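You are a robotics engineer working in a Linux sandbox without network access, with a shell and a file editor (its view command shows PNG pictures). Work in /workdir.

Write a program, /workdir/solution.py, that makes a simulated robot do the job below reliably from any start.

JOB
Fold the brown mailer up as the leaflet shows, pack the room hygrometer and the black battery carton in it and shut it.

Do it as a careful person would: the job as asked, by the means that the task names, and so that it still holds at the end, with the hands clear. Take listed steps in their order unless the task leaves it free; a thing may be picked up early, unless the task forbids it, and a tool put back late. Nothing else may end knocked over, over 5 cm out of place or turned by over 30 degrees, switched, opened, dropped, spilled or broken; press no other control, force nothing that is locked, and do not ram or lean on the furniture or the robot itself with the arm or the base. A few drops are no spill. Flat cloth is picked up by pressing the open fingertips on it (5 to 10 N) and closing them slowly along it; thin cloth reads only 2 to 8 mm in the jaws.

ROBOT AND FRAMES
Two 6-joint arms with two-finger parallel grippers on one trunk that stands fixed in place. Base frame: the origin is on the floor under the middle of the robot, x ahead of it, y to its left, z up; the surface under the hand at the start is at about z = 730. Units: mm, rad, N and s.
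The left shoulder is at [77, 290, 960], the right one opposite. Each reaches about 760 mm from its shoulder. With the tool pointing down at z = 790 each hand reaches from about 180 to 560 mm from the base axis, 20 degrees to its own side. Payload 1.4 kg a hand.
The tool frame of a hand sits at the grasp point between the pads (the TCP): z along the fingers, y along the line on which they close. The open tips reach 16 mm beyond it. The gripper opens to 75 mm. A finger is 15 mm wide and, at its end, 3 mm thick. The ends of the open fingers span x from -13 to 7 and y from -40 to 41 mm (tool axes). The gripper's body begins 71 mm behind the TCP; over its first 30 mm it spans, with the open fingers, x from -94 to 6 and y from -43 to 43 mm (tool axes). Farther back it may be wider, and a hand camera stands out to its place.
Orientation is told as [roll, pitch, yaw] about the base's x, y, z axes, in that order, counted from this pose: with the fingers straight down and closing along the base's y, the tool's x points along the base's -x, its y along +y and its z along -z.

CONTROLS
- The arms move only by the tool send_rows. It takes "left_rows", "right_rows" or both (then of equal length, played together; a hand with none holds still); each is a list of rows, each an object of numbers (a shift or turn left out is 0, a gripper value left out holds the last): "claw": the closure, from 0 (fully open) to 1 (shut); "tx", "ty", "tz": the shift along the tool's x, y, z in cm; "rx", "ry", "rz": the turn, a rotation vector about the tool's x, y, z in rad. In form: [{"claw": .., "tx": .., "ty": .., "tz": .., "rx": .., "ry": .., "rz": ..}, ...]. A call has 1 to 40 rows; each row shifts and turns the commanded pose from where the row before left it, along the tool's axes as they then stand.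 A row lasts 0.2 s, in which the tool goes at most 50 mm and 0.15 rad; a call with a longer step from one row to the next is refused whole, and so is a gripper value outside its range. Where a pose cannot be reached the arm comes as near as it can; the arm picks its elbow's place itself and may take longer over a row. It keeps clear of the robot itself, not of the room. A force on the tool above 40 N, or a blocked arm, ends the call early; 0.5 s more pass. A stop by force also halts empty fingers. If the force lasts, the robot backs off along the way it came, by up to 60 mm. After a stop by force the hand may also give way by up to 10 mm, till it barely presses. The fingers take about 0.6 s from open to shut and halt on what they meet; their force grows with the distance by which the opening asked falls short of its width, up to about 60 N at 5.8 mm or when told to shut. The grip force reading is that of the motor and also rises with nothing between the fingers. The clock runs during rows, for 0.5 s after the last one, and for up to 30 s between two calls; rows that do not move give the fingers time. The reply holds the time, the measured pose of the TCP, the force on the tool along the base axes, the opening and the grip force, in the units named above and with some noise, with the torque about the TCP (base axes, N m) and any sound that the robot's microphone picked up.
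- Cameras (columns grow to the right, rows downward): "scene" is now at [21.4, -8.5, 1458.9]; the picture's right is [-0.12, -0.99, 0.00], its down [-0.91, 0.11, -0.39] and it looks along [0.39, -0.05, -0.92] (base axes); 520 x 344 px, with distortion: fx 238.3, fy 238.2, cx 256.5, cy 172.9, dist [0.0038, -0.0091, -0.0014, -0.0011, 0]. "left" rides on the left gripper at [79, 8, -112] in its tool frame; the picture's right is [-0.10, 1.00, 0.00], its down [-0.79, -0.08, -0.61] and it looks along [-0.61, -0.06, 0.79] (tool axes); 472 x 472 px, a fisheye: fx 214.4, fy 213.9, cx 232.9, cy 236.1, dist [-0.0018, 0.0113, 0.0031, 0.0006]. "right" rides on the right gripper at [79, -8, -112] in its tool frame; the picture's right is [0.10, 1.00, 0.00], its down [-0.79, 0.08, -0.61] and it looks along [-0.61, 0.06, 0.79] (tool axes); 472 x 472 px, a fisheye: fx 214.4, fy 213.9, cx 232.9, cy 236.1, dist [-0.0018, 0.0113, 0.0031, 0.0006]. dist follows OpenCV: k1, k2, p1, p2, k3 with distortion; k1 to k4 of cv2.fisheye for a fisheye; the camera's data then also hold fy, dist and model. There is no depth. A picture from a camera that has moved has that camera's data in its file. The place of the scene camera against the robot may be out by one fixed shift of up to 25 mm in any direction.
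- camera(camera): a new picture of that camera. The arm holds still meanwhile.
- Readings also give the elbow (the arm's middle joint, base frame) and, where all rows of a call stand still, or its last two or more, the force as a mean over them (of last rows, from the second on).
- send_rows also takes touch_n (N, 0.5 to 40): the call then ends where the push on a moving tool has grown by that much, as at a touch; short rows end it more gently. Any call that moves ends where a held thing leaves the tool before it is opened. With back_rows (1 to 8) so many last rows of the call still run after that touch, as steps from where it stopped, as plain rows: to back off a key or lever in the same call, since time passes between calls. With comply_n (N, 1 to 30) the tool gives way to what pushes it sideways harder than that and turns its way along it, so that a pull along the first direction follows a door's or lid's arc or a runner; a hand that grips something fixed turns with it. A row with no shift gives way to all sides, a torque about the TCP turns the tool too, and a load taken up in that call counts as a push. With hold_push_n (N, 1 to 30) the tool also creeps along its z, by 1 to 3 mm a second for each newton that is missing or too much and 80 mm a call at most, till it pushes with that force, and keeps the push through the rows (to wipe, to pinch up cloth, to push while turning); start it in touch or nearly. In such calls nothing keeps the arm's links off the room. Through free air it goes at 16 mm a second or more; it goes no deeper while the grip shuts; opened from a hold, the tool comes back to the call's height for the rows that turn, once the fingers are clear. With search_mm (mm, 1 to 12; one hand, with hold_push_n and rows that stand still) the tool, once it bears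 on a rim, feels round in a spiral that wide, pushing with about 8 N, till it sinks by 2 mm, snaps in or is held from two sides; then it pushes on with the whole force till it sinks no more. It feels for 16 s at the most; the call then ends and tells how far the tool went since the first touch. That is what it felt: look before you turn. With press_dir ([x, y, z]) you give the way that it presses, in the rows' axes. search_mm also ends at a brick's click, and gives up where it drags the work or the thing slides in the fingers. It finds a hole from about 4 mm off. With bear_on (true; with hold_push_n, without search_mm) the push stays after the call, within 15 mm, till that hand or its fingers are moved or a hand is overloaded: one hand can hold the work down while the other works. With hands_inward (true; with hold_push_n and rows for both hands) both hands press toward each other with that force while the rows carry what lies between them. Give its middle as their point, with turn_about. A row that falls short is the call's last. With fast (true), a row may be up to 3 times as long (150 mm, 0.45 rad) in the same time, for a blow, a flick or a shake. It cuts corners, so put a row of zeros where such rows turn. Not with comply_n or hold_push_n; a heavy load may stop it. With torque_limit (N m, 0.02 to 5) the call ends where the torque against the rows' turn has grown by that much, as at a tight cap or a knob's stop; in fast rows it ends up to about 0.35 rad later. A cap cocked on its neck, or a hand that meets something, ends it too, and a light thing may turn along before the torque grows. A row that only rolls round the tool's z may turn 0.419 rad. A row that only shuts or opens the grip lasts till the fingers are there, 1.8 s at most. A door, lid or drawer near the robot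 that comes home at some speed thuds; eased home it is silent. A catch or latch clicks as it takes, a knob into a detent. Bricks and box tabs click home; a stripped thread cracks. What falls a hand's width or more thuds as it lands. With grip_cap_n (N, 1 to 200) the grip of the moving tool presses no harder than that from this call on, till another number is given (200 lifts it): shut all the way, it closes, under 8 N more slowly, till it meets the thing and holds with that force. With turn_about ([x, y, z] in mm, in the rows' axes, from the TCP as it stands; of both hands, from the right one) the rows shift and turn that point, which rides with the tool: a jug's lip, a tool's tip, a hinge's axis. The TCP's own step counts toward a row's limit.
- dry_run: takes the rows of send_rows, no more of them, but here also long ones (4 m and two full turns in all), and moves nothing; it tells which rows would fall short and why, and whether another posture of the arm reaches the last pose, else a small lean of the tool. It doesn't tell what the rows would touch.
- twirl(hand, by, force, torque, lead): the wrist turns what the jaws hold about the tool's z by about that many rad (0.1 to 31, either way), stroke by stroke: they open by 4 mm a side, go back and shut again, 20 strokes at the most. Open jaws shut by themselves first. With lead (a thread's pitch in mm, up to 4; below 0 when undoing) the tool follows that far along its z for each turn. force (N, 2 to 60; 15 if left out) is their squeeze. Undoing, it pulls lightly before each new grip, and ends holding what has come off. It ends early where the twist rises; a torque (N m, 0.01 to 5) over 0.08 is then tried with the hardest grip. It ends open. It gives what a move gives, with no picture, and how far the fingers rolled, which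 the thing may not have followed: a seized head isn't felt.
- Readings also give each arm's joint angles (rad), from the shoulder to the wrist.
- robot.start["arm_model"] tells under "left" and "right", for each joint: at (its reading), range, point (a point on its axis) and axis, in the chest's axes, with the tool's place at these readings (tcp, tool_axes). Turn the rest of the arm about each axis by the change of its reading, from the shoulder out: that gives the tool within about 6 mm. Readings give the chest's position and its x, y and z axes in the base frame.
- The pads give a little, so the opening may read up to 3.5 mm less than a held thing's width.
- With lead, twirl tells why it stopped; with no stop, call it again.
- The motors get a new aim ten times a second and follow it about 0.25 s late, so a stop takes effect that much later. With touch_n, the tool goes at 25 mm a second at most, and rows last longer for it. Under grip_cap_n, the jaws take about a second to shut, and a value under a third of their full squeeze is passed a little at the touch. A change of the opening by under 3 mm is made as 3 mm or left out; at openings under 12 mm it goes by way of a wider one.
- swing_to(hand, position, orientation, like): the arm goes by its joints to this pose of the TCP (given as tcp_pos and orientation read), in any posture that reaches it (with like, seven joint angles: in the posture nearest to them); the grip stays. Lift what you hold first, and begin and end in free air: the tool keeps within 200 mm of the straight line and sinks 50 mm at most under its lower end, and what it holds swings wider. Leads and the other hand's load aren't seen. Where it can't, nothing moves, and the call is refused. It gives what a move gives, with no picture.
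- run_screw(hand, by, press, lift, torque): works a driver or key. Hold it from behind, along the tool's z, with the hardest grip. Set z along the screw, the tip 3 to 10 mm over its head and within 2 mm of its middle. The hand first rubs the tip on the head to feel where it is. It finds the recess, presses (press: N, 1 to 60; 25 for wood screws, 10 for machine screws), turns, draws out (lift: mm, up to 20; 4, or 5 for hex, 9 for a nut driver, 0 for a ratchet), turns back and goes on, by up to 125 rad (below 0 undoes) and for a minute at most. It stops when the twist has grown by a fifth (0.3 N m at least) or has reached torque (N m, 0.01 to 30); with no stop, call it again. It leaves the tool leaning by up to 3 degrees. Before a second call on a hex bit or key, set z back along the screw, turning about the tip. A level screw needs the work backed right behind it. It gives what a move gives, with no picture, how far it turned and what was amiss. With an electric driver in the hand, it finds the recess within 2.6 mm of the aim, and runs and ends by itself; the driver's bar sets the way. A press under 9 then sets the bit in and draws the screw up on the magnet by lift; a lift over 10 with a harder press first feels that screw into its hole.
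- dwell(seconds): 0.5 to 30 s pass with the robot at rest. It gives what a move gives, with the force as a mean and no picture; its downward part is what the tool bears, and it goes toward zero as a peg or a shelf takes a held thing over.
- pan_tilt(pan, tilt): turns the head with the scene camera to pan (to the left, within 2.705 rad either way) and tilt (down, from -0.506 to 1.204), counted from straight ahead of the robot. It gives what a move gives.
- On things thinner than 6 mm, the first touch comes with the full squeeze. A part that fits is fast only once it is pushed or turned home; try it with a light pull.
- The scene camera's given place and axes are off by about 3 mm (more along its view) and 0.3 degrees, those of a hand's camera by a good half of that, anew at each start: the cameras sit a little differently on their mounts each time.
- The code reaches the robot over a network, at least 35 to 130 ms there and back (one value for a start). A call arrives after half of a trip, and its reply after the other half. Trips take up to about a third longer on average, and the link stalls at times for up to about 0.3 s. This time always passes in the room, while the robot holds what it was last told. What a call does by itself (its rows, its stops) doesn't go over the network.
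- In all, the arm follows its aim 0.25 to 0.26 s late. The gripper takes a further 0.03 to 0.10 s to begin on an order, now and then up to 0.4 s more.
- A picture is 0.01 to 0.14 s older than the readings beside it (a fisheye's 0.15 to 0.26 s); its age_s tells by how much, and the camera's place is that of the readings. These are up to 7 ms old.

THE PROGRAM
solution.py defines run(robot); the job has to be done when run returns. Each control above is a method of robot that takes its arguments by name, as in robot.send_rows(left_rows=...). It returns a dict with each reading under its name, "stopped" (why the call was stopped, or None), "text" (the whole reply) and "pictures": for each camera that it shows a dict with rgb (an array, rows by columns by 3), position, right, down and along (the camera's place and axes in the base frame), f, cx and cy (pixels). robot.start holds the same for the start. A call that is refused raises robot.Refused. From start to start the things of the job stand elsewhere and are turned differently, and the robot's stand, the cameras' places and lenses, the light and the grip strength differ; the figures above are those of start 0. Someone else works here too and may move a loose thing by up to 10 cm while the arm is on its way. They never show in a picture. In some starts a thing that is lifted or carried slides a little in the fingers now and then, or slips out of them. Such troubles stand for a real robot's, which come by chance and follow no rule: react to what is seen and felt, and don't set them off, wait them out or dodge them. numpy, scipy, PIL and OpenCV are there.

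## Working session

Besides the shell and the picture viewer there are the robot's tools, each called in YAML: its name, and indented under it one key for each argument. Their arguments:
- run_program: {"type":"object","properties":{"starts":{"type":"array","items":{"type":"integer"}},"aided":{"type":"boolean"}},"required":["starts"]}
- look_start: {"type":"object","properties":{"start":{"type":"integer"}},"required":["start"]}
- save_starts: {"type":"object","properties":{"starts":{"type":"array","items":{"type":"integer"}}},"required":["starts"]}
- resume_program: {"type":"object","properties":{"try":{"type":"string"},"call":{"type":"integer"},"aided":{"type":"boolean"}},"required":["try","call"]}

Start 0 reads:
time_s: 0.0
left_tcp_pos: [303.6, 140.5, 1010.5]
left_orientation: [0.007, -0.009, -0.011]
left_force: [-0.5, 0.3, -0.5]
left_wrist_torque: [0.04, -0.01, -0.01]
left_finger_gap: 75.0
left_finger_force: 0.0
left_joint angles: [0.513, 0.222, 0.0, 1.456, 1.459, 1.581, 0.503]
left_elbow: [128.1, 262.0, 1218.1]
right_tcp_pos: [337.8, -203.3, 940.7]
right_orientation: [0.004, 0.0, 0.005]
right_force: [-0.1, -0.2, -0.3]
right_wrist_torque: [0.0, 0.01, 0.0]
right_finger_gap: 75.0
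right_finger_force: 0.1
right_joint angles: [0.291, 0.255, 0.0, 1.695, 1.194, 1.567, 0.284]
right_elbow: [143.0, -274.9, 1215.9]
chest position: [-0.1, -0.1, 959.8]
chest axes: [[1.0, 0.0, 0.0], [0.0, 1.0, 0.0], [0.0, 0.0, 1.0]]
head pan, tilt: [-0.126, 1.169]
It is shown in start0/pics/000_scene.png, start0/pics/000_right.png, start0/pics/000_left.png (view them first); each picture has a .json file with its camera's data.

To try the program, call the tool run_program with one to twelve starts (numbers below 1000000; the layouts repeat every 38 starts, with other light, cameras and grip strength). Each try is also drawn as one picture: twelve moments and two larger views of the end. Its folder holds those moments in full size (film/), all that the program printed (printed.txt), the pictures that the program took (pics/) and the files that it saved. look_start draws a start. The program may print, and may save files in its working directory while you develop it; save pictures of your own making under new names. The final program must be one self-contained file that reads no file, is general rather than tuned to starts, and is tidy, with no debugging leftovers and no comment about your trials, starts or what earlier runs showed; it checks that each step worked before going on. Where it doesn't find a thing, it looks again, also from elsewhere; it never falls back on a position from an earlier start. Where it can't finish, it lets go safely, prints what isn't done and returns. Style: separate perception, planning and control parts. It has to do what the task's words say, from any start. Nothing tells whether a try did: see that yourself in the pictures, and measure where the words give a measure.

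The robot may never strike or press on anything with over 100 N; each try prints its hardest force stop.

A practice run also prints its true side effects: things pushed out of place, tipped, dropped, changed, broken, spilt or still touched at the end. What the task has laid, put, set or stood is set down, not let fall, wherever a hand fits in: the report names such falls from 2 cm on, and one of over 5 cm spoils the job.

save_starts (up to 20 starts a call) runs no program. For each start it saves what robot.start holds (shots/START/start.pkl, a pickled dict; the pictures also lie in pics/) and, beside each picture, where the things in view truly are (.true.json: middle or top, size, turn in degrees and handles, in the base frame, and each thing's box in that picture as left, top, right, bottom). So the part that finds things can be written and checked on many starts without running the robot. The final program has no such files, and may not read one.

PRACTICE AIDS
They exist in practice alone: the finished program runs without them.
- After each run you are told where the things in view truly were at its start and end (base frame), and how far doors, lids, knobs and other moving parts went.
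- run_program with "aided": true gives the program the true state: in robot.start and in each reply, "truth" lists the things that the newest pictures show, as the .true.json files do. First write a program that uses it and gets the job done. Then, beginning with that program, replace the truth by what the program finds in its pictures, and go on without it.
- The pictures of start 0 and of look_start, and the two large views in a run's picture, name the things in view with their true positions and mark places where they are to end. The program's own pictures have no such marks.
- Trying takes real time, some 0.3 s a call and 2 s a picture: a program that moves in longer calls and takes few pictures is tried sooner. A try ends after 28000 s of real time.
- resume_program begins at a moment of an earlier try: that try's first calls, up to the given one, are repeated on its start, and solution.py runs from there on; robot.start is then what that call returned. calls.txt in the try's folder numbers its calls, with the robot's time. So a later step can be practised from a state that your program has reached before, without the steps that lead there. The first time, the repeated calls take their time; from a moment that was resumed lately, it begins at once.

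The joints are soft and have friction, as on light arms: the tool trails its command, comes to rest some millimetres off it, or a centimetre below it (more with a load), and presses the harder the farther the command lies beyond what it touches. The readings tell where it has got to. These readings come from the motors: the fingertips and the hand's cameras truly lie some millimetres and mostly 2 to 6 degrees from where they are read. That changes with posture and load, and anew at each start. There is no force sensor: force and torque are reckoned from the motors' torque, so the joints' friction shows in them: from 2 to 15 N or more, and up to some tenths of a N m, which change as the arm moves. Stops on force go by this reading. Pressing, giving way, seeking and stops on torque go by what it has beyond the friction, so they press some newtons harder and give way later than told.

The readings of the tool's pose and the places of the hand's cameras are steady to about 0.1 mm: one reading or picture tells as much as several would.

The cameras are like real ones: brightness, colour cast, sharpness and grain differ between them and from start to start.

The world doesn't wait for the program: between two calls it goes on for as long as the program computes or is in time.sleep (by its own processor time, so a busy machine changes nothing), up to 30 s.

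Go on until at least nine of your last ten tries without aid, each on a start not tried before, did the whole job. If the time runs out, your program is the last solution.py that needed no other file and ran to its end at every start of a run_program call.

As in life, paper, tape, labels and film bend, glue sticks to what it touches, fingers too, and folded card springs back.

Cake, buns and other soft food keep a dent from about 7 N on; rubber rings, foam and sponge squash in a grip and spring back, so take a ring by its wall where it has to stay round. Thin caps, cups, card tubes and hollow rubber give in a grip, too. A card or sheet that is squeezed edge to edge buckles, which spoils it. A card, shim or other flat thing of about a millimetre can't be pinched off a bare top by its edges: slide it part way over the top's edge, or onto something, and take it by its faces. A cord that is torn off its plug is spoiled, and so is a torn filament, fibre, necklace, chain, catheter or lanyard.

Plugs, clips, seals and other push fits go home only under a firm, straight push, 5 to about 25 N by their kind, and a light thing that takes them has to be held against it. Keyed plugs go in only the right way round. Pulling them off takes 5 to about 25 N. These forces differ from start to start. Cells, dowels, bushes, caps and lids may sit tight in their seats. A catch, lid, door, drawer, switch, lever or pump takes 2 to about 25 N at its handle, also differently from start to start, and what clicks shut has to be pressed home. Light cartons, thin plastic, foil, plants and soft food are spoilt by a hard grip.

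```bash
cd /workdir; ls -laR . | head -50; cat start0/pics/*.json; nproc; free -g; python3 -V
```

```text
.:
total 16
drwxr-xr-x  4 agent agent 4096 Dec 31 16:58 .
drwxr-xr-x 22 root  root  4096 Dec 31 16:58 ..
drwxr-xr-x  2 agent agent 4096 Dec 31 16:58 pics
drwxr-xr-x  3 agent agent 4096 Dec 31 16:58 start0

./pics:
total 8
drwxr-xr-x 2 agent agent 4096 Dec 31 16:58 .
drwxr-xr-x 4 agent agent 4096 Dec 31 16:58 ..

./start0:
total 12
drwxr-xr-x 3 agent agent 4096 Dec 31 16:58 .
drwxr-xr-x 4 agent agent 4096 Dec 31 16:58 ..
drwxr-xr-x 2 agent agent 4096 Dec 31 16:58 pics

./start0/pics:
total 944
drwxr-xr-x 2 agent agent   4096 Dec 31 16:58 .
drwxr-xr-x 3 agent agent   4096 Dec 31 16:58 ..
-rw-r--r-- 1 agent agent    271 Jan  1  1970 000_left.json
-rw-r--r-- 1 agent agent 305871 Jan  1  1970 000_left.png
-rw-r--r-- 1 agent agent    271 Jan  1  1970 000_right.json
-rw-r--r-- 1 agent agent 332419 Jan  1  1970 000_right.png
-rw-r--r-- 1 agent agent    275 Jan  1  1970 000_scene.json
-rw-r--r-- 1 agent agent 300799 Jan  1  1970 000_scene.png
{"position": [223.7, 147.2, 1122.8], "right": [0.1084, 0.9941, 0.0072], "down": [0.7794, -0.0894, 0.62], "along": [0.6171, -0.0617, -0.7846], "f": 214.4, "cx": 232.9, "cy": 236.1, "fy": 213.9, "dist": [-0.0018, 0.0113, 0.0031, 0.0006], "model": "fisheye", "age_s": 0.207}{"position": [260.2, -212.4, 1053.8], "right": [-0.1027, 0.9947, 0.0024], "down": [0.7861, 0.0797, 0.6131], "along": [0.6096, 0.0649, -0.79], "f": 214.4, "cx": 232.9, "cy": 236.1, "fy": 213.9, "dist": [-0.0018, 0.0113, 0.0031, 0.0006], "model": "fisheye", "age_s": 0.239}{"position": [21.4, -8.5, 1458.9], "right": [-0.1248, -0.9922, 0.0], "down": [-0.9134, 0.1149, -0.3906], "along": [0.3876, -0.0487, -0.9206], "f": 238.3, "cx": 256.5, "cy": 172.9, "fy": 238.2, "dist": [0.0038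, -0.0091, -0.0014, -0.0011, 0], "model": "radial", "age_s": 0.039}2
               total        used        free      shared  buff/cache   available
Mem:               3           0           3           0           0           3
Swap:              0           0           0
Python 3.13.15
```

View /workdir/start0/pics/000_scene.png

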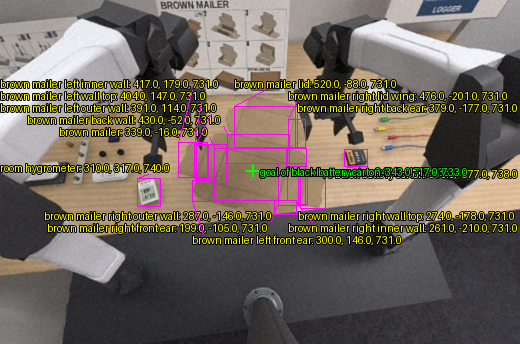

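View /workdir/start0/pics/000_left.png

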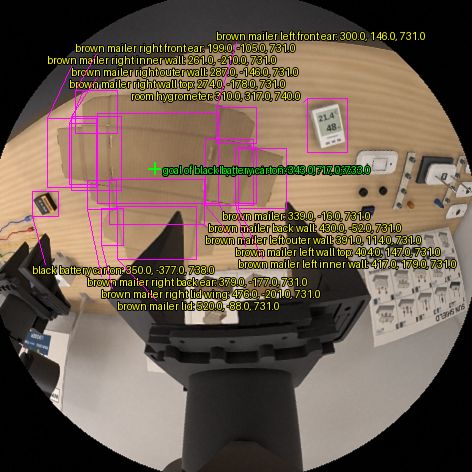

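View /workdir/start0/pics/000_right.png

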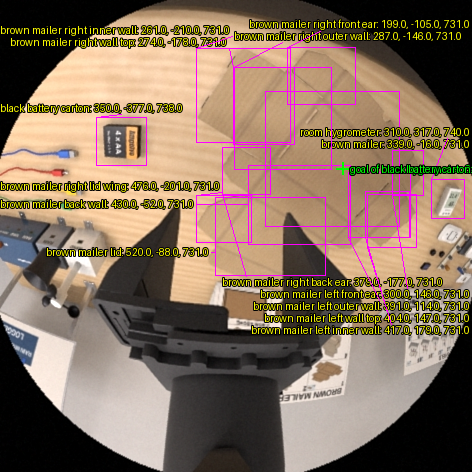

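save_starts:
  starts: [0,1,2,3,4,5,6,7,8,9,10,11,12,13,14,15,16,17,18,19]

```text
shots/0: start.pkl, pics/000_scene.true.json, pics/000_right.true.json, pics/000_left.true.json
shots/1: start.pkl, pics/000_scene.true.json, pics/000_right.true.json, pics/000_left.true.json
shots/2: start.pkl, pics/000_scene.true.json, pics/000_right.true.json, pics/000_left.true.json
shots/3: start.pkl, pics/000_scene.true.json, pics/000_right.true.json, pics/000_left.true.json
shots/4: start.pkl, pics/000_scene.true.json, pics/000_right.true.json, pics/000_left.true.json
shots/5: start.pkl, pics/000_scene.true.json, pics/000_right.true.json, pics/000_left.true.json
shots/6: start.pkl, pics/000_scene.true.json, pics/000_right.true.json, pics/000_left.true.json
shots/7: start.pkl, pics/000_scene.true.json, pics/000_right.true.json, pics/000_left.true.json
shots/8: start.pkl, pics/000_scene.true.json, pics/000_right.true.json, pics/000_left.true.json
shots/9: start.pkl, pics/000_scene.true.json, pics/000_right.true.json, pics/000_left.true.json
shots/10: start.pkl, pics/000_scene.true.json, pics/000_right.true.json, pics/000_left.true.json
shots/11: start.pkl, pics/000_scene.true.json, pics/000_right.true.json, pics/000_left.true.json
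shots/12: start.pkl, pics/000_scene.true.json, pics/000_right.true.json, pics/000_left.true.json
shots/13: start.pkl, pics/000_scene.true.json, pics/000_right.true.json, pics/000_left.true.json
shots/14: start.pkl, pics/000_scene.true.json, pics/000_right.true.json, pics/000_left.true.json
shots/15: start.pkl, pics/000_scene.true.json, pics/000_right.true.json, pics/000_left.true.json
shots/16: start.pkl, pics/000_scene.true.json, pics/000_right.true.json, pics/000_left.true.json
shots/17: start.pkl, pics/000_scene.true.json, pics/000_right.true.json, pics/000_left.true.json
shots/18: start.pkl, pics/000_scene.true.json, pics/000_right.true.json, pics/000_left.true.json
shots/19: start.pkl, pics/000_scene.true.json, pics/000_right.true.json, pics/000_left.true.json
```

save_starts:
  starts: [20,21,22,23,24,25,26,27,28,29,30,31,32,33,34,35,36,37]

```text
shots/20: start.pkl, pics/000_scene.true.json, pics/000_right.true.json, pics/000_left.true.json
shots/21: start.pkl, pics/000_scene.true.json, pics/000_right.true.json, pics/000_left.true.json
shots/22: start.pkl, pics/000_scene.true.json, pics/000_right.true.json, pics/000_left.true.json
shots/23: start.pkl, pics/000_scene.true.json, pics/000_right.true.json, pics/000_left.true.json
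shots/24: start.pkl, pics/000_scene.true.json, pics/000_right.true.json, pics/000_left.true.json
shots/25: start.pkl, pics/000_scene.true.json, pics/000_right.true.json, pics/000_left.true.json
shots/26: start.pkl, pics/000_scene.true.json, pics/000_right.true.json, pics/000_left.true.json
shots/27: start.pkl, pics/000_scene.true.json, pics/000_right.true.json, pics/000_left.true.json
shots/28: start.pkl, pics/000_scene.true.json, pics/000_right.true.json, pics/000_left.true.json
shots/29: start.pkl, pics/000_scene.true.json, pics/000_right.true.json, pics/000_left.true.json
shots/30: start.pkl, pics/000_scene.true.json, pics/000_right.true.json, pics/000_left.true.json
shots/31: start.pkl, pics/000_scene.true.json, pics/000_right.true.json, pics/000_left.true.json
shots/32: start.pkl, pics/000_scene.true.json, pics/000_right.true.json, pics/000_left.true.json
shots/33: start.pkl, pics/000_scene.true.json, pics/000_right.true.json, pics/000_left.true.json
shots/34: start.pkl, pics/000_scene.true.json, pics/000_right.true.json, pics/000_left.true.json
shots/35: start.pkl, pics/000_scene.true.json, pics/000_right.true.json, pics/000_left.true.json
shots/36: start.pkl, pics/000_scene.true.json, pics/000_right.true.json, pics/000_left.true.json
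shots/37: start.pkl, pics/000_scene.true.json, pics/000_right.true.json, pics/000_left.true.json
```

```bash
cd /workdir; ls -R shots/0; cat shots/0/pics/000_scene.true.json; python3 -c "
import pickle
d=pickle.load(open('shots/0/start.pkl','rb'))
for k,v in d.items():
    if k=='pictures':
        for c,p in v.items(): print(c,{a:(b if a!='rgb' else b.shape) for a,b in p.items()})
    else: print(k,':',v)
"; pip list 2>/dev/null
```

```text
shots/0:
pics
start.pkl

shots/0/pics:
000_left.json
000_left.png
000_left.true.json
000_right.json
000_right.png
000_right.true.json
000_scene.json
000_scene.png
000_scene.true.json
{"time_s": 0.0, "things": [{"name": "brown mailer", "centre": [339.0, -16.0, 731.0], "size": [216.0, 133.0, 3.0], "yaw": -112.0, "tilt": 0, "foot_top_z": [730.0, 733.0], "box": [214, 148, 287, 200]}, {"name": "room hygrometer", "centre": [310.0, 317.0, 740.0], "size": [54.0, 78.0, 20.0], "yaw": 104.0, "tilt": 0, "foot_top_z": [730.0, 750.0], "box": [137, 178, 160, 206]}, {"name": "brown mailer inside", "top": [343.0, -17.0, 733.0], "size": [172.0, 106.0], "yaw": -112.0}, {"name": "black battery carton", "centre": [350.0, -377.0, 738.0], "size": [52.0, 60.0, 17.0], "yaw": -1.0, "tilt": 0, "foot_top_z": [730.0, 747.0], "box": [344, 149, 367, 166]}, {"name": "brown mailer right back ear", "centre": [379.0, -177.0, 731.0], "handles": [[366.0, -198.0, 731.0]], "moves": "turns", "axis": [-0.93, 0.37, 0.0], "pivot": [392.0, -150.0, 731.0], "now": 0.0, "shut_open": [90.0, 0.0], "box": [286, 148, 306, 166]}, {"name": "brown mailer right wall top", "centre": [274.0, -178.0, 731.0], "moves": "turns", "axis": [-0.93, 0.37, 0.0], "pivot": [276.0, -175.0, 731.0], "now": 0.0, "shut_open": [90.0, 0.0], "box": [298, 169, 307, 204]}, {"name": "brown mailer right outer wall",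 "centre": [287.0, -146.0, 731.0], "moves": "turns", "axis": [-0.93, 0.37, 0.0], "pivot": [299.0, -116.0, 731.0], "now": 0.0, "shut_open": [90.0, 0.0], "box": [278, 163, 305, 205]}, {"name": "brown mailer right inner wall", "centre": [261.0, -210.0, 731.0], "handles": [[253.0, -231.0, 731.0]], "moves": "turns", "axis": [-0.93, 0.37, 0.0], "pivot": [273.0, -181.0, 731.0], "now": 0.0, "shut_open": [90.0, 0.0], "box": [300, 169, 325, 208]}, {"name": "brown mailer right lid wing", "centre": [476.0, -201.0, 731.0], "handles": [[481.0, -227.0, 731.0]], "moves": "turns", "axis": [-0.93, 0.37, 0.0], "pivot": [482.0, -177.0, 731.0], "now": 0.0, "shut_open": [90.0, 0.0], "box": [288, 119, 305, 147]}, {"name": "brown mailer right front ear", "centre": [199.0, -105.0, 731.0], "handles": [[194.0, -129.0, 731.0]], "moves": "turns", "axis": [-0.93, 0.37, 0.0], "pivot": [209.0, -76.0, 731.0], "now": -0.0, "shut_open": [90.0, 0.0], "box": [274, 200, 296, 214]}, {"name": "brown mailer back wall", "centre": [430.0, -52.0, 731.0], "moves": "turns", "axis": [-0.37, -0.93, 0.0], "pivot": [401.0, -40.0, 731.0], "now": -0.0, "shut_open": [90.0, 0.0], "box": [227, 134, 289, 163]}, {"name": "brown mailer left front ear", "centre": [300.0, 146.0, 731.0], "handles": [[313.0, 167.0, 731.0]], "moves": "turns", "axis": [0.93, -0.37, 0.0], "pivot": [287.0, 118.0, 731.0], "now": -0.0, "shut_open": [90.0, 0.0], "box": [192, 180, 214, 201]}, {"name": "brown mailer left outer wall", "centre": [391.0, 114.0, 731.0], "moves": "turns", "axis": [0.93, -0.37, 0.0], "pivot": [380.0, 85.0, 731.0], "now": 0.0, "shut_open": [90.0, 0.0], "box": [196, 144, 226, 183]}, {"name": "brown mailer left wall top", "centre": [404.0, 147.0, 731.0], "moves": "turns", "axis": [0.93, -0.37, 0.0], "pivot": [403.0, 143.0, 731.0], "now":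 0.0, "shut_open": [90.0, 0.0], "box": [194, 145, 208, 178]}, {"name": "brown mailer lid", "centre": [520.0, -88.0, 731.0], "moves": "turns", "axis": [-0.37, -0.93, 0.0], "pivot": [459.0, -64.0, 731.0], "now": 0.0, "shut_open": [90.0, 0.0], "box": [234, 106, 295, 147]}, {"name": "brown mailer left inner wall", "centre": [417.0, 179.0, 731.0], "handles": [[426.0, 200.0, 731.0]], "moves": "turns", "axis": [0.93, -0.37, 0.0], "pivot": [406.0, 150.0, 731.0], "now": 0.0, "shut_open": [90.0, 0.0], "box": [178, 142, 207, 177]}]}stopped : None
text : time_s: 0.0
left_tcp_pos: [303.6, 140.5, 1010.5]
left_orientation: [0.007, -0.009, -0.011]
left_force: [-0.5, 0.3, -0.5]
left_wrist_torque: [0.04, -0.01, -0.01]
left_finger_gap: 75.0
left_finger_force: 0.0
left_joint angles: [0.513, 0.222, 0.0, 1.456, 1.459, 1.581, 0.503]
left_elbow: [128.1, 262.0, 1218.1]
right_tcp_pos: [337.8, -203.3, 940.7]
right_orientation: [0.004, 0.0, 0.005]
right_force: [-0.1, -0.2, -0.3]
right_wrist_torque: [0.0, 0.01, 0.0]
right_finger_gap: 75.0
right_finger_force: 0.1
right_joint angles: [0.291, 0.255, 0.0, 1.695, 1.194, 1.567, 0.284]
right_elbow: [143.0, -274.9, 1215.9]
chest position: [-0.1, -0.1, 959.8]
chest axes: [[1.0, 0.0, 0.0], [0.0, 1.0, 0.0], [0.0, 0.0, 1.0]]
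head pan, tilt: [-0.126, 1.169]
time_s : 0.0
left_tcp_pos : [303.6, 140.5, 1010.5]
left_orientation : [0.007, -0.009, -0.011]
left_force : [-0.5, 0.3, -0.5]
left_wrist_torque : [0.04, -0.01, -0.01]
left_finger_gap : 75.0
left_finger_force : 0.0
left_joint angles : [0.513, 0.222, 0.0, 1.456, 1.459, 1.581, 0.503]
left_elbow : [128.1, 262.0, 1218.1]
right_tcp_pos : [337.8, -203.3, 940.7]
right_orientation : [0.004, 0.0, 0.005]
right_force : [-0.1, -0.2, -0.3]
right_wrist_torque : [0.0, 0.01, 0.0]
right_finger_gap : 75.0
right_finger_force : 0.1
right_joint angles : [0.291, 0.255, 0.0, 1.695, 1.194, 1.567, 0.284]
right_elbow : [143.0, -274.9, 1215.9]
chest position : [-0.1, -0.1, 959.8]
chest axes : [[1.0, 0.0, 0.0], [0.0, 1.0, 0.0], [0.0, 0.0, 1.0]]
head pan, tilt : [-0.126, 1.169]
scene {'position': array([  21.4,   -8.5, 1458.9]), 'right': array([-0.1248, -0.9922,  0.    ]), 'down': array([-0.9134,  0.1149, -0.3906]), 'along': array([ 0.3876, -0.0487, -0.9206]), 'f': 238.3, 'cx': 256.5, 'cy': 172.9, 'fy': 238.2, 'dist': array([ 0.0038, -0.0091, -0.0014, -0.0011,  0.    ]), 'model': 'radial', 'age_s': 0.039, 'rgb': (344, 520, 3)}
right {'position': array([ 260.2, -212.4, 1053.8]), 'right': array([-0.1027,  0.9947,  0.0024]), 'down': array([0.7861, 0.0797, 0.6131]), 'along': array([ 0.6096,  0.0649, -0.79  ]), 'f': 214.4, 'cx': 232.9, 'cy': 236.1, 'fy': 213.9, 'dist': array([-0.0018,  0.0113,  0.0031,  0.0006]), 'model': 'fisheye', 'age_s': 0.239, 'rgb': (472, 472, 3)}
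left {'position': array([ 223.7,  147.2, 1122.8]), 'right': array([0.1084, 0.9941, 0.0072]), 'down': array([ 0.7794, -0.0894,  0.62  ]), 'along': array([ 0.6171, -0.0617, -0.7846]), 'f': 214.4, 'cx': 232.9, 'cy': 236.1, 'fy': 213.9, 'dist': array([-0.0018,  0.0113,  0.0031,  0.0006]), 'model': 'fisheye', 'age_s': 0.207, 'rgb': (472, 472, 3)}
arm_model : {'left': {'at': [0.51243, 0.22148, 0.0, 1.45613, 1.4591, 1.58074, 0.50213], 'range': [[-2.58309, 3.01942], [-1.53589, 2.05949], [0.0, 0.0], [0.03491, 3.05433], [-1.53589, 1.53589], [0.03491, 3.10669], [-2.05949, 2.05949]], 'point': [[60.0, 300.0, -40.9], [77.4, 290.2, 0.0], [77.4, 290.2, 0.0], [128.0, 261.7, 257.6], [345.8, 139.2, 291.1], [380.6, 119.6, 217.3], [346.5, 139.2, 181.8]], 'axis': [[0.0, 0.0, -1.0], [0.4903, 0.8716, 0.0], [0.0, 0.0, 0.0], [0.4903, 0.8716, 0.0], [0.4903, 0.8716, 0.0], [0.8715, -0.4903, 0.0049], [-0.0091, -0.0062, 0.9999]], 'slides': [False, False, False, False, False, False, False], 'tcp': [303.7, 140.5, 50.4], 'tool_axes': [[-0.9999, 0.0104, -0.0091], [0.0103, 0.9999, 0.0063], [0.0091, 0.0062, -0.9999]]}, 'right': {'at': [0.29112, 0.25395, 0.0, 1.69402, 1.19346, 1.56783, 0.28501], 'range': [[-2.58309, 3.01942], [-1.53589, 2.05949], [0.0, 0.0], [0.03491, 3.05433], [-1.53589, 1.53589], [0.03491, 3.10669], [-2.05949, 2.05949]], 'point': [[60.0, -300.0, -40.9], [79.2, -294.2, 0.0], [79.2, -294.2, 0.0], [142.7, -275.2, 255.5], [382.0, -203.5, 221.1], [419.9, -192.2, 147.1], [382.0, -203.4, 111.8]], 'axis': [[0.0, 0.0, 1.0], [-0.287, 0.9579, 0.0], [0.0, 0.0, 0.0], [-0.287, 0.9579, 0.0], [-0.287, 0.9579, 0.0], [-0.9579, -0.287, -0.0001], [-0.0007, 0.0029, -1.0]], 'slides': [False, False, False, False, False, False, False], 'tcp': [337.9, -203.3, -19.2], 'tool_axes': [[-1.0, -0.0061, 0.0007], [-0.0061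, 1.0, 0.0029], [-0.0007, 0.0029, -1.0]]}}
```

```bash
cd /workdir; mkdir -p dev view; cat > dev/mont.py <<'E'
import sys,cv2,numpy as np
def mont(files,cols,scale=1.0,out='/workdir/view/m.png',labels=None):
    ims=[]
    for i,f in enumerate(files):
        im=cv2.imread(f) if isinstance(f,str) else f
        im=cv2.resize(im,None,fx=scale,fy=scale,interpolation=cv2.INTER_CUBIC if scale>1 else cv2.INTER_AREA)
        lab=labels[i] if labels else (f[-28:] if isinstance(f,str) else str(i))
        cv2.putText(im,lab,(2,12),0,0.4,(0,255,255),1)
        ims.append(im)
    H=max(i.shape[0] for i in ims);W=max(i.shape[1] for i in ims)
    rows=(len(ims)+cols-1)//cols
    M=np.zeros((H*rows,W*cols,3),np.uint8)
    for k,im in enumerate(ims):
        M[k//cols*H:k//cols*H+im.shape[0],k%cols*W:k%cols*W+im.shape[1]]=im
    cv2.imwrite(out,M)
if __name__=='__main__':
    mont(sys.argv[3:],int(sys.argv[1]),float(sys.argv[2]))
E
python3 dev/mont.py 3 1 shots/{0,1,2,3,4,5,6,7,8,9,10,11}/pics/000_scene.png; cp view/m.png view/m1.png;  python3 dev/mont.py 1 3 shots/0/pics/000_scene.png
python3 - <<'E'
import json
for s in range(38):
    t=json.load(open(f'/workdir/shots/{s}/pics/000_scene.true.json'))['things']
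    print(s,[(x['name'][:14],x.get('centre',x.get('top')),x['size'],x['yaw']) for x in t if 'size' in x])
E
```

```text
0 [('brown mailer', [339.0, -16.0, 731.0], [216.0, 133.0, 3.0], -112.0), ('room hygromete', [310.0, 317.0, 740.0], [54.0, 78.0, 20.0], 104.0), ('brown mailer i', [343.0, -17.0, 733.0], [172.0, 106.0], -112.0), ('black battery ', [350.0, -377.0, 738.0], [52.0, 60.0, 17.0], -1.0)]
1 [('brown mailer', [306.0, -10.0, 731.0], [216.0, 133.0, 3.0], -52.0), ('room hygromete', [357.0, 378.0, 740.0], [54.0, 78.0, 20.0], -55.0), ('brown mailer i', [309.0, -8.0, 733.0], [172.0, 106.0], -52.0), ('black battery ', [303.0, -278.0, 738.0], [52.0, 60.0, 17.0], 141.0)]
2 [('brown mailer', [386.0, -88.0, 731.0], [216.0, 133.0, 3.0], -110.0), ('room hygromete', [356.0, 325.0, 740.0], [54.0, 78.0, 20.0], 175.0), ('brown mailer i', [390.0, -89.0, 733.0], [172.0, 106.0], -110.0), ('black battery ', [393.0, -377.0, 738.0], [52.0, 60.0, 17.0], -125.0)]
3 [('brown mailer', [384.0, 139.0, 731.0], [216.0, 133.0, 3.0], -97.0), ('room hygromete', [361.0, 440.0, 740.0], [54.0, 78.0, 20.0], 38.0), ('brown mailer i', [388.0, 139.0, 733.0], [172.0, 106.0], -97.0), ('black battery ', [409.0, -230.0, 738.0], [52.0, 60.0, 17.0], 93.0), ('blue plug', [474.0, -400.0, 736.0], [14.0, 12.0, 49.0], 0.0), ('red plug', [513.0, -428.0, 736.0], [12.0, 12.0, 50.0], 0.0), ('yellow plug', [552.0, -400.0, 736.0], [14.0, 12.0, 49.0], 0.0), ('green plug', [591.0, -430.0, 735.0], [16.0, 10.0, 45.0], 0.0)]
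4 [('brown mailer', [387.0, 26.0, 731.0], [216.0, 133.0, 3.0], -123.0), ('room hygromete', [334.0, 314.0, 740.0], [54.0, 78.0, 20.0], 144.0), ('brown mailer i', [390.0, 24.0, 733.0], [172.0, 106.0], -123.0), ('black battery ', [332.0, -293.0, 738.0], [52.0, 60.0, 17.0], -59.0)]
5 [('brown mailer', [383.0, 107.0, 731.0], [216.0, 133.0, 3.0], -93.0), ('room hygromete', [391.0, 439.0, 740.0], [54.0, 78.0, 20.0], -163.0), ('brown mailer i', [387.0, 107.0, 733.0], [172.0, 106.0], -93.0), ('black battery ', [382.0, -193.0, 738.0], [52.0, 60.0, 17.0], -78.0), ('shield roof', [495.0, 598.0, 738.0], [116.0, 58.0, 16.0], -90.0)]
6 [('brown mailer', [414.0, 13.0, 731.0], [216.0, 133.0, 3.0], -60.0), ('room hygromete', [458.0, 406.0, 740.0], [54.0, 78.0, 20.0], 98.0), ('brown mailer i', [418.0, 14.0, 733.0], [172.0, 106.0], -60.0), ('black battery ', [421.0, -272.0, 738.0], [52.0, 60.0, 17.0], -153.0), ('blue plug', [474.0, -400.0, 736.0], [14.0, 12.0, 49.0], 0.0), ('red plug', [513.0, -428.0, 736.0], [12.0, 12.0, 50.0], 0.0), ('yellow plug', [552.0, -400.0, 736.0], [14.0, 12.0, 49.0], 0.0)]
7 [('brown mailer', [352.0, 66.0, 731.0], [216.0, 133.0, 3.0], -104.0), ('room hygromete', [322.0, 367.0, 740.0], [54.0, 78.0, 20.0], -81.0), ('brown mailer i', [356.0, 65.0, 733.0], [172.0, 106.0], -104.0), ('black battery ', [330.0, -233.0, 738.0], [52.0, 60.0, 17.0], -102.0)]
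8 [('brown mailer', [367.0, 66.0, 731.0], [216.0, 133.0, 3.0], -108.0), ('room hygromete', [346.0, 400.0, 740.0], [54.0, 78.0, 20.0], 159.0), ('brown mailer i', [370.0, 65.0, 733.0], [172.0, 106.0], -108.0), ('black battery ', [346.0, -344.0, 738.0], [52.0, 60.0, 17.0], -109.0), ('blue plug', [424.0, -450.0, 736.0], [14.0, 12.0, 49.0], 0.0), ('red plug', [463.0, -478.0, 736.0], [12.0, 12.0, 50.0], 0.0), ('yellow plug', [502.0, -450.0, 736.0], [14.0, 12.0, 49.0], 0.0), ('green plug', [541.0, -480.0, 735.0], [16.0, 10.0, 45.0], 0.0)]
9 [('brown mailer', [417.0, 10.0, 731.0], [216.0, 133.0, 3.0], -63.0), ('room hygromete', [437.0, 317.0, 740.0], [54.0, 78.0, 20.0], 103.0), ('brown mailer i', [421.0, 12.0, 733.0], [172.0, 106.0], -63.0), ('black battery ', [505.0, -390.0, 738.0], [52.0, 60.0, 17.0], 166.0), ('spacer', [534.0, 550.0, 743.0], [13.0, 13.0, 14.0], -90.0), ('shield roof', [545.0, 448.0, 738.0], [116.0, 58.0, 16.0], -90.0), ('spacer', [578.0, 550.0, 743.0], [13.0, 13.0, 14.0], -90.0), ('shield base', [565.0, 660.0, 787.0], [130.0, 76.0, 115.0], -90.0), ('right peg stri', [600.0, 550.0, 736.0], [26.0, 164.0, 12.0], -90.0), ('spacer', [622.0, 550.0, 743.0], [13.0, 13.0, 14.0], -90.0), ('thumb nut', [618.0, 480.0, 737.0], [21.0, 20.0, 14.0], -90.0), ('thumb nut', [618.0, 420.0, 737.0], [21.0, 20.0, 14.0], -90.0), ('blue plug', [524.0, -500.0, 736.0], [14.0, 12.0, 49.0], 0.0), ('bronze filter ', [670.0, 598.0, 740.0], [16.0, 16.0, 20.0], -90.0), ('solar cell', [678.0, 450.0, 735.0], [36.0, 26.0, 10.0], -90.0)]
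10 [('brown mailer', [380.0, 104.0, 731.0], [216.0, 133.0, 3.0], -97.0), ('room hygromete', [322.0, 440.0, 740.0], [54.0, 78.0, 20.0], -59.0), ('brown mailer i', [384.0, 103.0, 733.0], [172.0, 106.0], -97.0), ('black battery ', [334.0, -258.0, 738.0], [52.0, 60.0, 17.0], -141.0)]
11 [('brown mailer', [341.0, 68.0, 731.0], [216.0, 133.0, 3.0], -78.0), ('room hygromete', [403.0, 375.0, 740.0], [54.0, 78.0, 20.0], 16.0), ('brown mailer i', [345.0, 69.0, 733.0], [172.0, 106.0], -78.0), ('black battery ', [416.0, -227.0, 738.0], [52.0, 60.0, 17.0], -27.0)]
12 [('brown mailer', [281.0, -85.0, 731.0], [216.0, 133.0, 3.0], -64.0), ('room hygromete', [260.0, 321.0, 740.0], [54.0, 78.0, 20.0], 28.0), ('brown mailer i', [284.0, -84.0, 733.0], [172.0, 106.0], -64.0), ('black battery ', [302.0, -367.0, 738.0], [52.0, 60.0, 17.0], 179.0)]
13 [('brown mailer', [353.0, 7.0, 731.0], [216.0, 133.0, 3.0], -78.0), ('room hygromete', [344.0, 325.0, 740.0], [54.0, 78.0, 20.0], 10.0), ('brown mailer i', [357.0, 8.0, 733.0], [172.0, 106.0], -78.0), ('black battery ', [358.0, -284.0, 738.0], [52.0, 60.0, 17.0], 66.0)]
14 [('brown mailer', [406.0, 105.0, 731.0], [216.0, 133.0, 3.0], -116.0), ('room hygromete', [423.0, 446.0, 740.0], [54.0, 78.0, 20.0], 10.0), ('brown mailer i', [410.0, 103.0, 733.0], [172.0, 106.0], -116.0), ('black battery ', [456.0, -260.0, 738.0], [52.0, 60.0, 17.0], 38.0), ('blue plug', [524.0, -400.0, 736.0], [14.0, 12.0, 49.0], 0.0), ('red plug', [563.0, -428.0, 736.0], [12.0, 12.0, 50.0], 0.0), ('yellow plug', [602.0, -400.0, 736.0], [14.0, 12.0, 49.0], 0.0), ('green plug', [641.0, -430.0, 735.0], [16.0, 10.0, 45.0], 0.0), ('shield roof', [545.0, 548.0, 738.0], [116.0, 58.0, 16.0], -90.0)]
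15 [('brown mailer', [338.0, 69.0, 731.0], [216.0, 133.0, 3.0], -101.0), ('room hygromete', [265.0, 370.0, 740.0], [54.0, 78.0, 20.0], 85.0), ('brown mailer i', [342.0, 69.0, 733.0], [172.0, 106.0], -101.0), ('black battery ', [359.0, -254.0, 738.0], [52.0, 60.0, 17.0], -44.0)]
16 [('brown mailer', [425.0, 52.0, 731.0], [216.0, 133.0, 3.0], 161.0), ('room hygromete', [396.0, 329.0, 740.0], [54.0, 78.0, 20.0], -5.0), ('brown mailer i', [423.0, 49.0, 733.0], [172.0, 106.0], 161.0), ('black battery ', [415.0, -328.0, 738.0], [52.0, 60.0, 17.0], 134.0)]
17 [('brown mailer', [390.0, -73.0, 731.0], [216.0, 133.0, 3.0], -78.0), ('room hygromete', [378.0, 293.0, 740.0], [54.0, 78.0, 20.0], -157.0), ('brown mailer i', [394.0, -72.0, 733.0], [172.0, 106.0], -78.0), ('black battery ', [416.0, -388.0, 738.0], [52.0, 60.0, 17.0], 34.0)]
18 [('brown mailer', [357.0, 118.0, 731.0], [216.0, 133.0, 3.0], -110.0), ('room hygromete', [358.0, 457.0, 740.0], [54.0, 78.0, 20.0], -158.0), ('brown mailer i', [361.0, 116.0, 733.0], [172.0, 106.0], -110.0), ('black battery ', [449.0, -223.0, 738.0], [52.0, 60.0, 17.0], -90.0)]
19 [('brown mailer', [435.0, -72.0, 731.0], [216.0, 133.0, 3.0], -106.0), ('room hygromete', [457.0, 234.0, 740.0], [54.0, 78.0, 20.0], -85.0), ('brown mailer i', [439.0, -74.0, 733.0], [172.0, 106.0], -106.0), ('black battery ', [439.0, -444.0, 738.0], [52.0, 60.0, 17.0], -17.0)]
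20 [('brown mailer', [414.0, -91.0, 731.0], [216.0, 133.0, 3.0], -73.0), ('room hygromete', [514.0, 261.0, 740.0], [54.0, 78.0, 20.0], 60.0), ('brown mailer i', [418.0, -90.0, 733.0], [172.0, 106.0], -73.0), ('black battery ', [493.0, -397.0, 738.0], [52.0, 60.0, 17.0], -121.0), ('shield roof', [545.0, 448.0, 738.0], [116.0, 58.0, 16.0], -90.0), ('spacer', [534.0, 550.0, 743.0], [13.0, 13.0, 14.0], -90.0), ('blue plug', [524.0, -500.0, 736.0], [14.0, 12.0, 49.0], 0.0), ('spacer', [578.0, 550.0, 743.0], [13.0, 13.0, 14.0], -90.0), ('thumb nut', [618.0, 420.0, 737.0], [21.0, 20.0, 14.0], -90.0), ('thumb nut', [618.0, 480.0, 737.0], [21.0, 20.0, 14.0], -90.0), ('right peg stri', [600.0, 550.0, 736.0], [26.0, 164.0, 12.0], -90.0), ('red plug', [563.0, -528.0, 736.0], [12.0, 12.0, 50.0], 0.0)]
21 [('brown mailer', [281.0, -18.0, 731.0], [216.0, 133.0, 3.0], -118.0), ('room hygromete', [272.0, 274.0, 740.0], [54.0, 78.0, 20.0], -126.0), ('brown mailer i', [285.0, -20.0, 733.0], [172.0, 106.0], -118.0), ('black battery ', [278.0, -413.0, 738.0], [52.0, 60.0, 17.0], 78.0)]
22 [('brown mailer', [399.0, 198.0, 731.0], [216.0, 133.0, 3.0], -60.0), ('room hygromete', [385.0, 477.0, 740.0], [54.0, 78.0, 20.0], 33.0), ('brown mailer i', [403.0, 200.0, 733.0], [172.0, 106.0], -60.0), ('black battery ', [356.0, -237.0, 738.0], [52.0, 60.0, 17.0], 122.0), ('blue plug', [424.0, -350.0, 736.0], [14.0, 12.0, 49.0], 0.0), ('red plug', [463.0, -378.0, 736.0], [12.0, 12.0, 50.0], 0.0), ('yellow plug', [502.0, -350.0, 736.0], [14.0, 12.0, 49.0], 0.0), ('green plug', [541.0, -380.0, 735.0], [16.0, 10.0, 45.0], 0.0)]
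23 [('brown mailer', [355.0, -6.0, 731.0], [216.0, 133.0, 3.0], -119.0), ('room hygromete', [314.0, 364.0, 740.0], [54.0, 78.0, 20.0], 46.0), ('brown mailer i', [358.0, -8.0, 733.0], [172.0, 106.0], -119.0), ('black battery ', [340.0, -296.0, 738.0], [52.0, 60.0, 17.0], 10.0)]
24 [('brown mailer', [359.0, 28.0, 731.0], [216.0, 133.0, 3.0], -87.0), ('room hygromete', [452.0, 359.0, 740.0], [54.0, 78.0, 20.0], 58.0), ('brown mailer i', [363.0, 28.0, 733.0], [172.0, 106.0], -87.0), ('black battery ', [382.0, -278.0, 738.0], [52.0, 60.0, 17.0], 76.0)]
25 [('brown mailer', [310.0, 91.0, 731.0], [216.0, 133.0, 3.0], -112.0), ('room hygromete', [346.0, 425.0, 740.0], [54.0, 78.0, 20.0], -19.0), ('brown mailer i', [314.0, 90.0, 733.0], [172.0, 106.0], -112.0), ('black battery ', [397.0, -221.0, 738.0], [52.0, 60.0, 17.0], -36.0)]
26 [('brown mailer', [314.0, 4.0, 731.0], [216.0, 133.0, 3.0], -67.0), ('room hygromete', [316.0, 338.0, 740.0], [54.0, 78.0, 20.0], -164.0), ('brown mailer i', [317.0, 6.0, 733.0], [172.0, 106.0], -67.0), ('black battery ', [366.0, -301.0, 738.0], [52.0, 60.0, 17.0], 16.0)]
27 [('brown mailer', [376.0, 4.0, 731.0], [216.0, 133.0, 3.0], -113.0), ('room hygromete', [303.0, 449.0, 740.0], [54.0, 78.0, 20.0], -52.0), ('brown mailer i', [380.0, 3.0, 733.0], [172.0, 106.0], -113.0), ('black battery ', [409.0, -296.0, 738.0], [52.0, 60.0, 17.0], 21.0)]
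28 [('brown mailer', [311.0, 97.0, 731.0], [216.0, 133.0, 3.0], -64.0), ('room hygromete', [346.0, 437.0, 740.0], [54.0, 78.0, 20.0], 12.0), ('brown mailer i', [315.0, 99.0, 733.0], [172.0, 106.0], -64.0), ('black battery ', [358.0, -261.0, 738.0], [52.0, 60.0, 17.0], 92.0)]
29 [('brown mailer', [273.0, 132.0, 731.0], [216.0, 133.0, 3.0], -64.0), ('room hygromete', [280.0, 402.0, 740.0], [54.0, 78.0, 20.0], -145.0), ('brown mailer i', [276.0, 134.0, 733.0], [172.0, 106.0], -64.0), ('black battery ', [270.0, -261.0, 738.0], [52.0, 60.0, 17.0], -8.0)]
30 [('brown mailer', [407.0, -16.0, 731.0], [216.0, 133.0, 3.0], -51.0), ('room hygromete', [432.0, 295.0, 740.0], [54.0, 78.0, 20.0], 19.0), ('brown mailer i', [410.0, -13.0, 733.0], [172.0, 106.0], -51.0), ('black battery ', [509.0, -361.0, 738.0], [52.0, 60.0, 17.0], -121.0), ('blue plug', [524.0, -500.0, 736.0], [14.0, 12.0, 49.0], 0.0), ('red plug', [563.0, -528.0, 736.0], [12.0, 12.0, 50.0], 0.0)]
31 [('brown mailer', [296.0, 30.0, 731.0], [216.0, 133.0, 3.0], -127.0), ('room hygromete', [257.0, 360.0, 740.0], [54.0, 78.0, 20.0], 21.0), ('brown mailer i', [299.0, 27.0, 733.0], [172.0, 106.0], -127.0), ('black battery ', [348.0, -300.0, 738.0], [52.0, 60.0, 17.0], -68.0)]
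32 [('brown mailer', [403.0, -67.0, 731.0], [216.0, 133.0, 3.0], -103.0), ('room hygromete', [456.0, 305.0, 740.0], [54.0, 78.0, 20.0], -108.0), ('brown mailer i', [407.0, -68.0, 733.0], [172.0, 106.0], -103.0), ('black battery ', [478.0, -382.0, 738.0], [52.0, 60.0, 17.0], -84.0), ('shield roof', [545.0, 448.0, 738.0], [116.0, 58.0, 16.0], -90.0), ('spacer', [534.0, 550.0, 743.0], [13.0, 13.0, 14.0], -90.0), ('blue plug', [524.0, -500.0, 736.0], [14.0, 12.0, 49.0], 0.0), ('spacer', [578.0, 550.0, 743.0], [13.0, 13.0, 14.0], -90.0), ('thumb nut', [618.0, 420.0, 737.0], [21.0, 20.0, 14.0], -90.0), ('thumb nut', [618.0, 480.0, 737.0], [21.0, 20.0, 14.0], -90.0), ('right peg stri', [600.0, 550.0, 736.0], [26.0, 164.0, 12.0], -90.0)]
33 [('brown mailer', [316.0, 45.0, 731.0], [216.0, 133.0, 3.0], -85.0), ('room hygromete', [335.0, 432.0, 740.0], [54.0, 78.0, 20.0], -175.0), ('brown mailer i', [320.0, 45.0, 733.0], [172.0, 106.0], -85.0), ('black battery ', [345.0, -243.0, 738.0], [52.0, 60.0, 17.0], -122.0)]
34 [('brown mailer', [369.0, -147.0, 731.0], [216.0, 133.0, 3.0], -55.0), ('room hygromete', [363.0, 228.0, 740.0], [54.0, 78.0, 20.0], 160.0), ('brown mailer i', [372.0, -145.0, 733.0], [172.0, 106.0], -55.0), ('black battery ', [391.0, -428.0, 738.0], [52.0, 60.0, 17.0], 140.0), ('blue plug', [474.0, -550.0, 736.0], [14.0, 12.0, 49.0], 0.0)]
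35 [('brown mailer', [422.0, -53.0, 731.0], [216.0, 133.0, 3.0], -117.0), ('room hygromete', [514.0, 362.0, 740.0], [54.0, 78.0, 20.0], -80.0), ('brown mailer i', [426.0, -55.0, 733.0], [172.0, 106.0], -117.0), ('black battery ', [462.0, -300.0, 738.0], [52.0, 60.0, 17.0], -104.0), ('blue plug', [524.0, -450.0, 736.0], [14.0, 12.0, 49.0], 0.0), ('red plug', [563.0, -478.0, 736.0], [12.0, 12.0, 50.0], 0.0), ('yellow plug', [602.0, -450.0, 736.0], [14.0, 12.0, 49.0], 0.0)]
36 [('brown mailer', [454.0, 24.0, 731.0], [216.0, 133.0, 3.0], -136.0), ('room hygromete', [491.0, 297.0, 740.0], [54.0, 78.0, 20.0], -106.0), ('brown mailer i', [457.0, 22.0, 733.0], [172.0, 106.0], -136.0), ('black battery ', [458.0, -345.0, 738.0], [52.0, 60.0, 17.0], 143.0), ('shield roof', [545.0, 448.0, 738.0], [116.0, 58.0, 16.0], -90.0), ('spacer', [534.0, 550.0, 743.0], [13.0, 13.0, 14.0], -90.0), ('blue plug', [524.0, -500.0, 736.0], [14.0, 12.0, 49.0], 0.0), ('spacer', [578.0, 550.0, 743.0], [13.0, 13.0, 14.0], -90.0), ('red plug', [563.0, -528.0, 736.0], [12.0, 12.0, 50.0], 0.0), ('right peg stri', [600.0, 550.0, 736.0], [26.0, 164.0, 12.0], -90.0), ('thumb nut', [618.0, 480.0, 737.0], [21.0, 20.0, 14.0], -90.0), ('thumb nut', [618.0, 420.0, 737.0], [21.0, 20.0, 14.0], -90.0), ('shield base', [565.0, 660.0, 787.0], [130.0, 76.0, 115.0], -90.0), ('spacer', [622.0, 550.0, 743.0], [13.0, 13.0, 14.0], -90.0), ('yellow plug', [602.0, -500.0, 736.0], [14.0, 12.0, 49.0], 0.0)]
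37 [('brown mailer', [362.0, 122.0, 731.0], [216.0, 133.0, 3.0], -57.0), ('room hygromete', [358.0, 413.0, 740.0], [54.0, 78.0, 20.0], 78.0), ('brown mailer i', [365.0, 124.0, 733.0], [172.0, 106.0], -57.0), ('black battery ', [365.0, -259.0, 738.0], [52.0, 60.0, 17.0], 132.0)]
```

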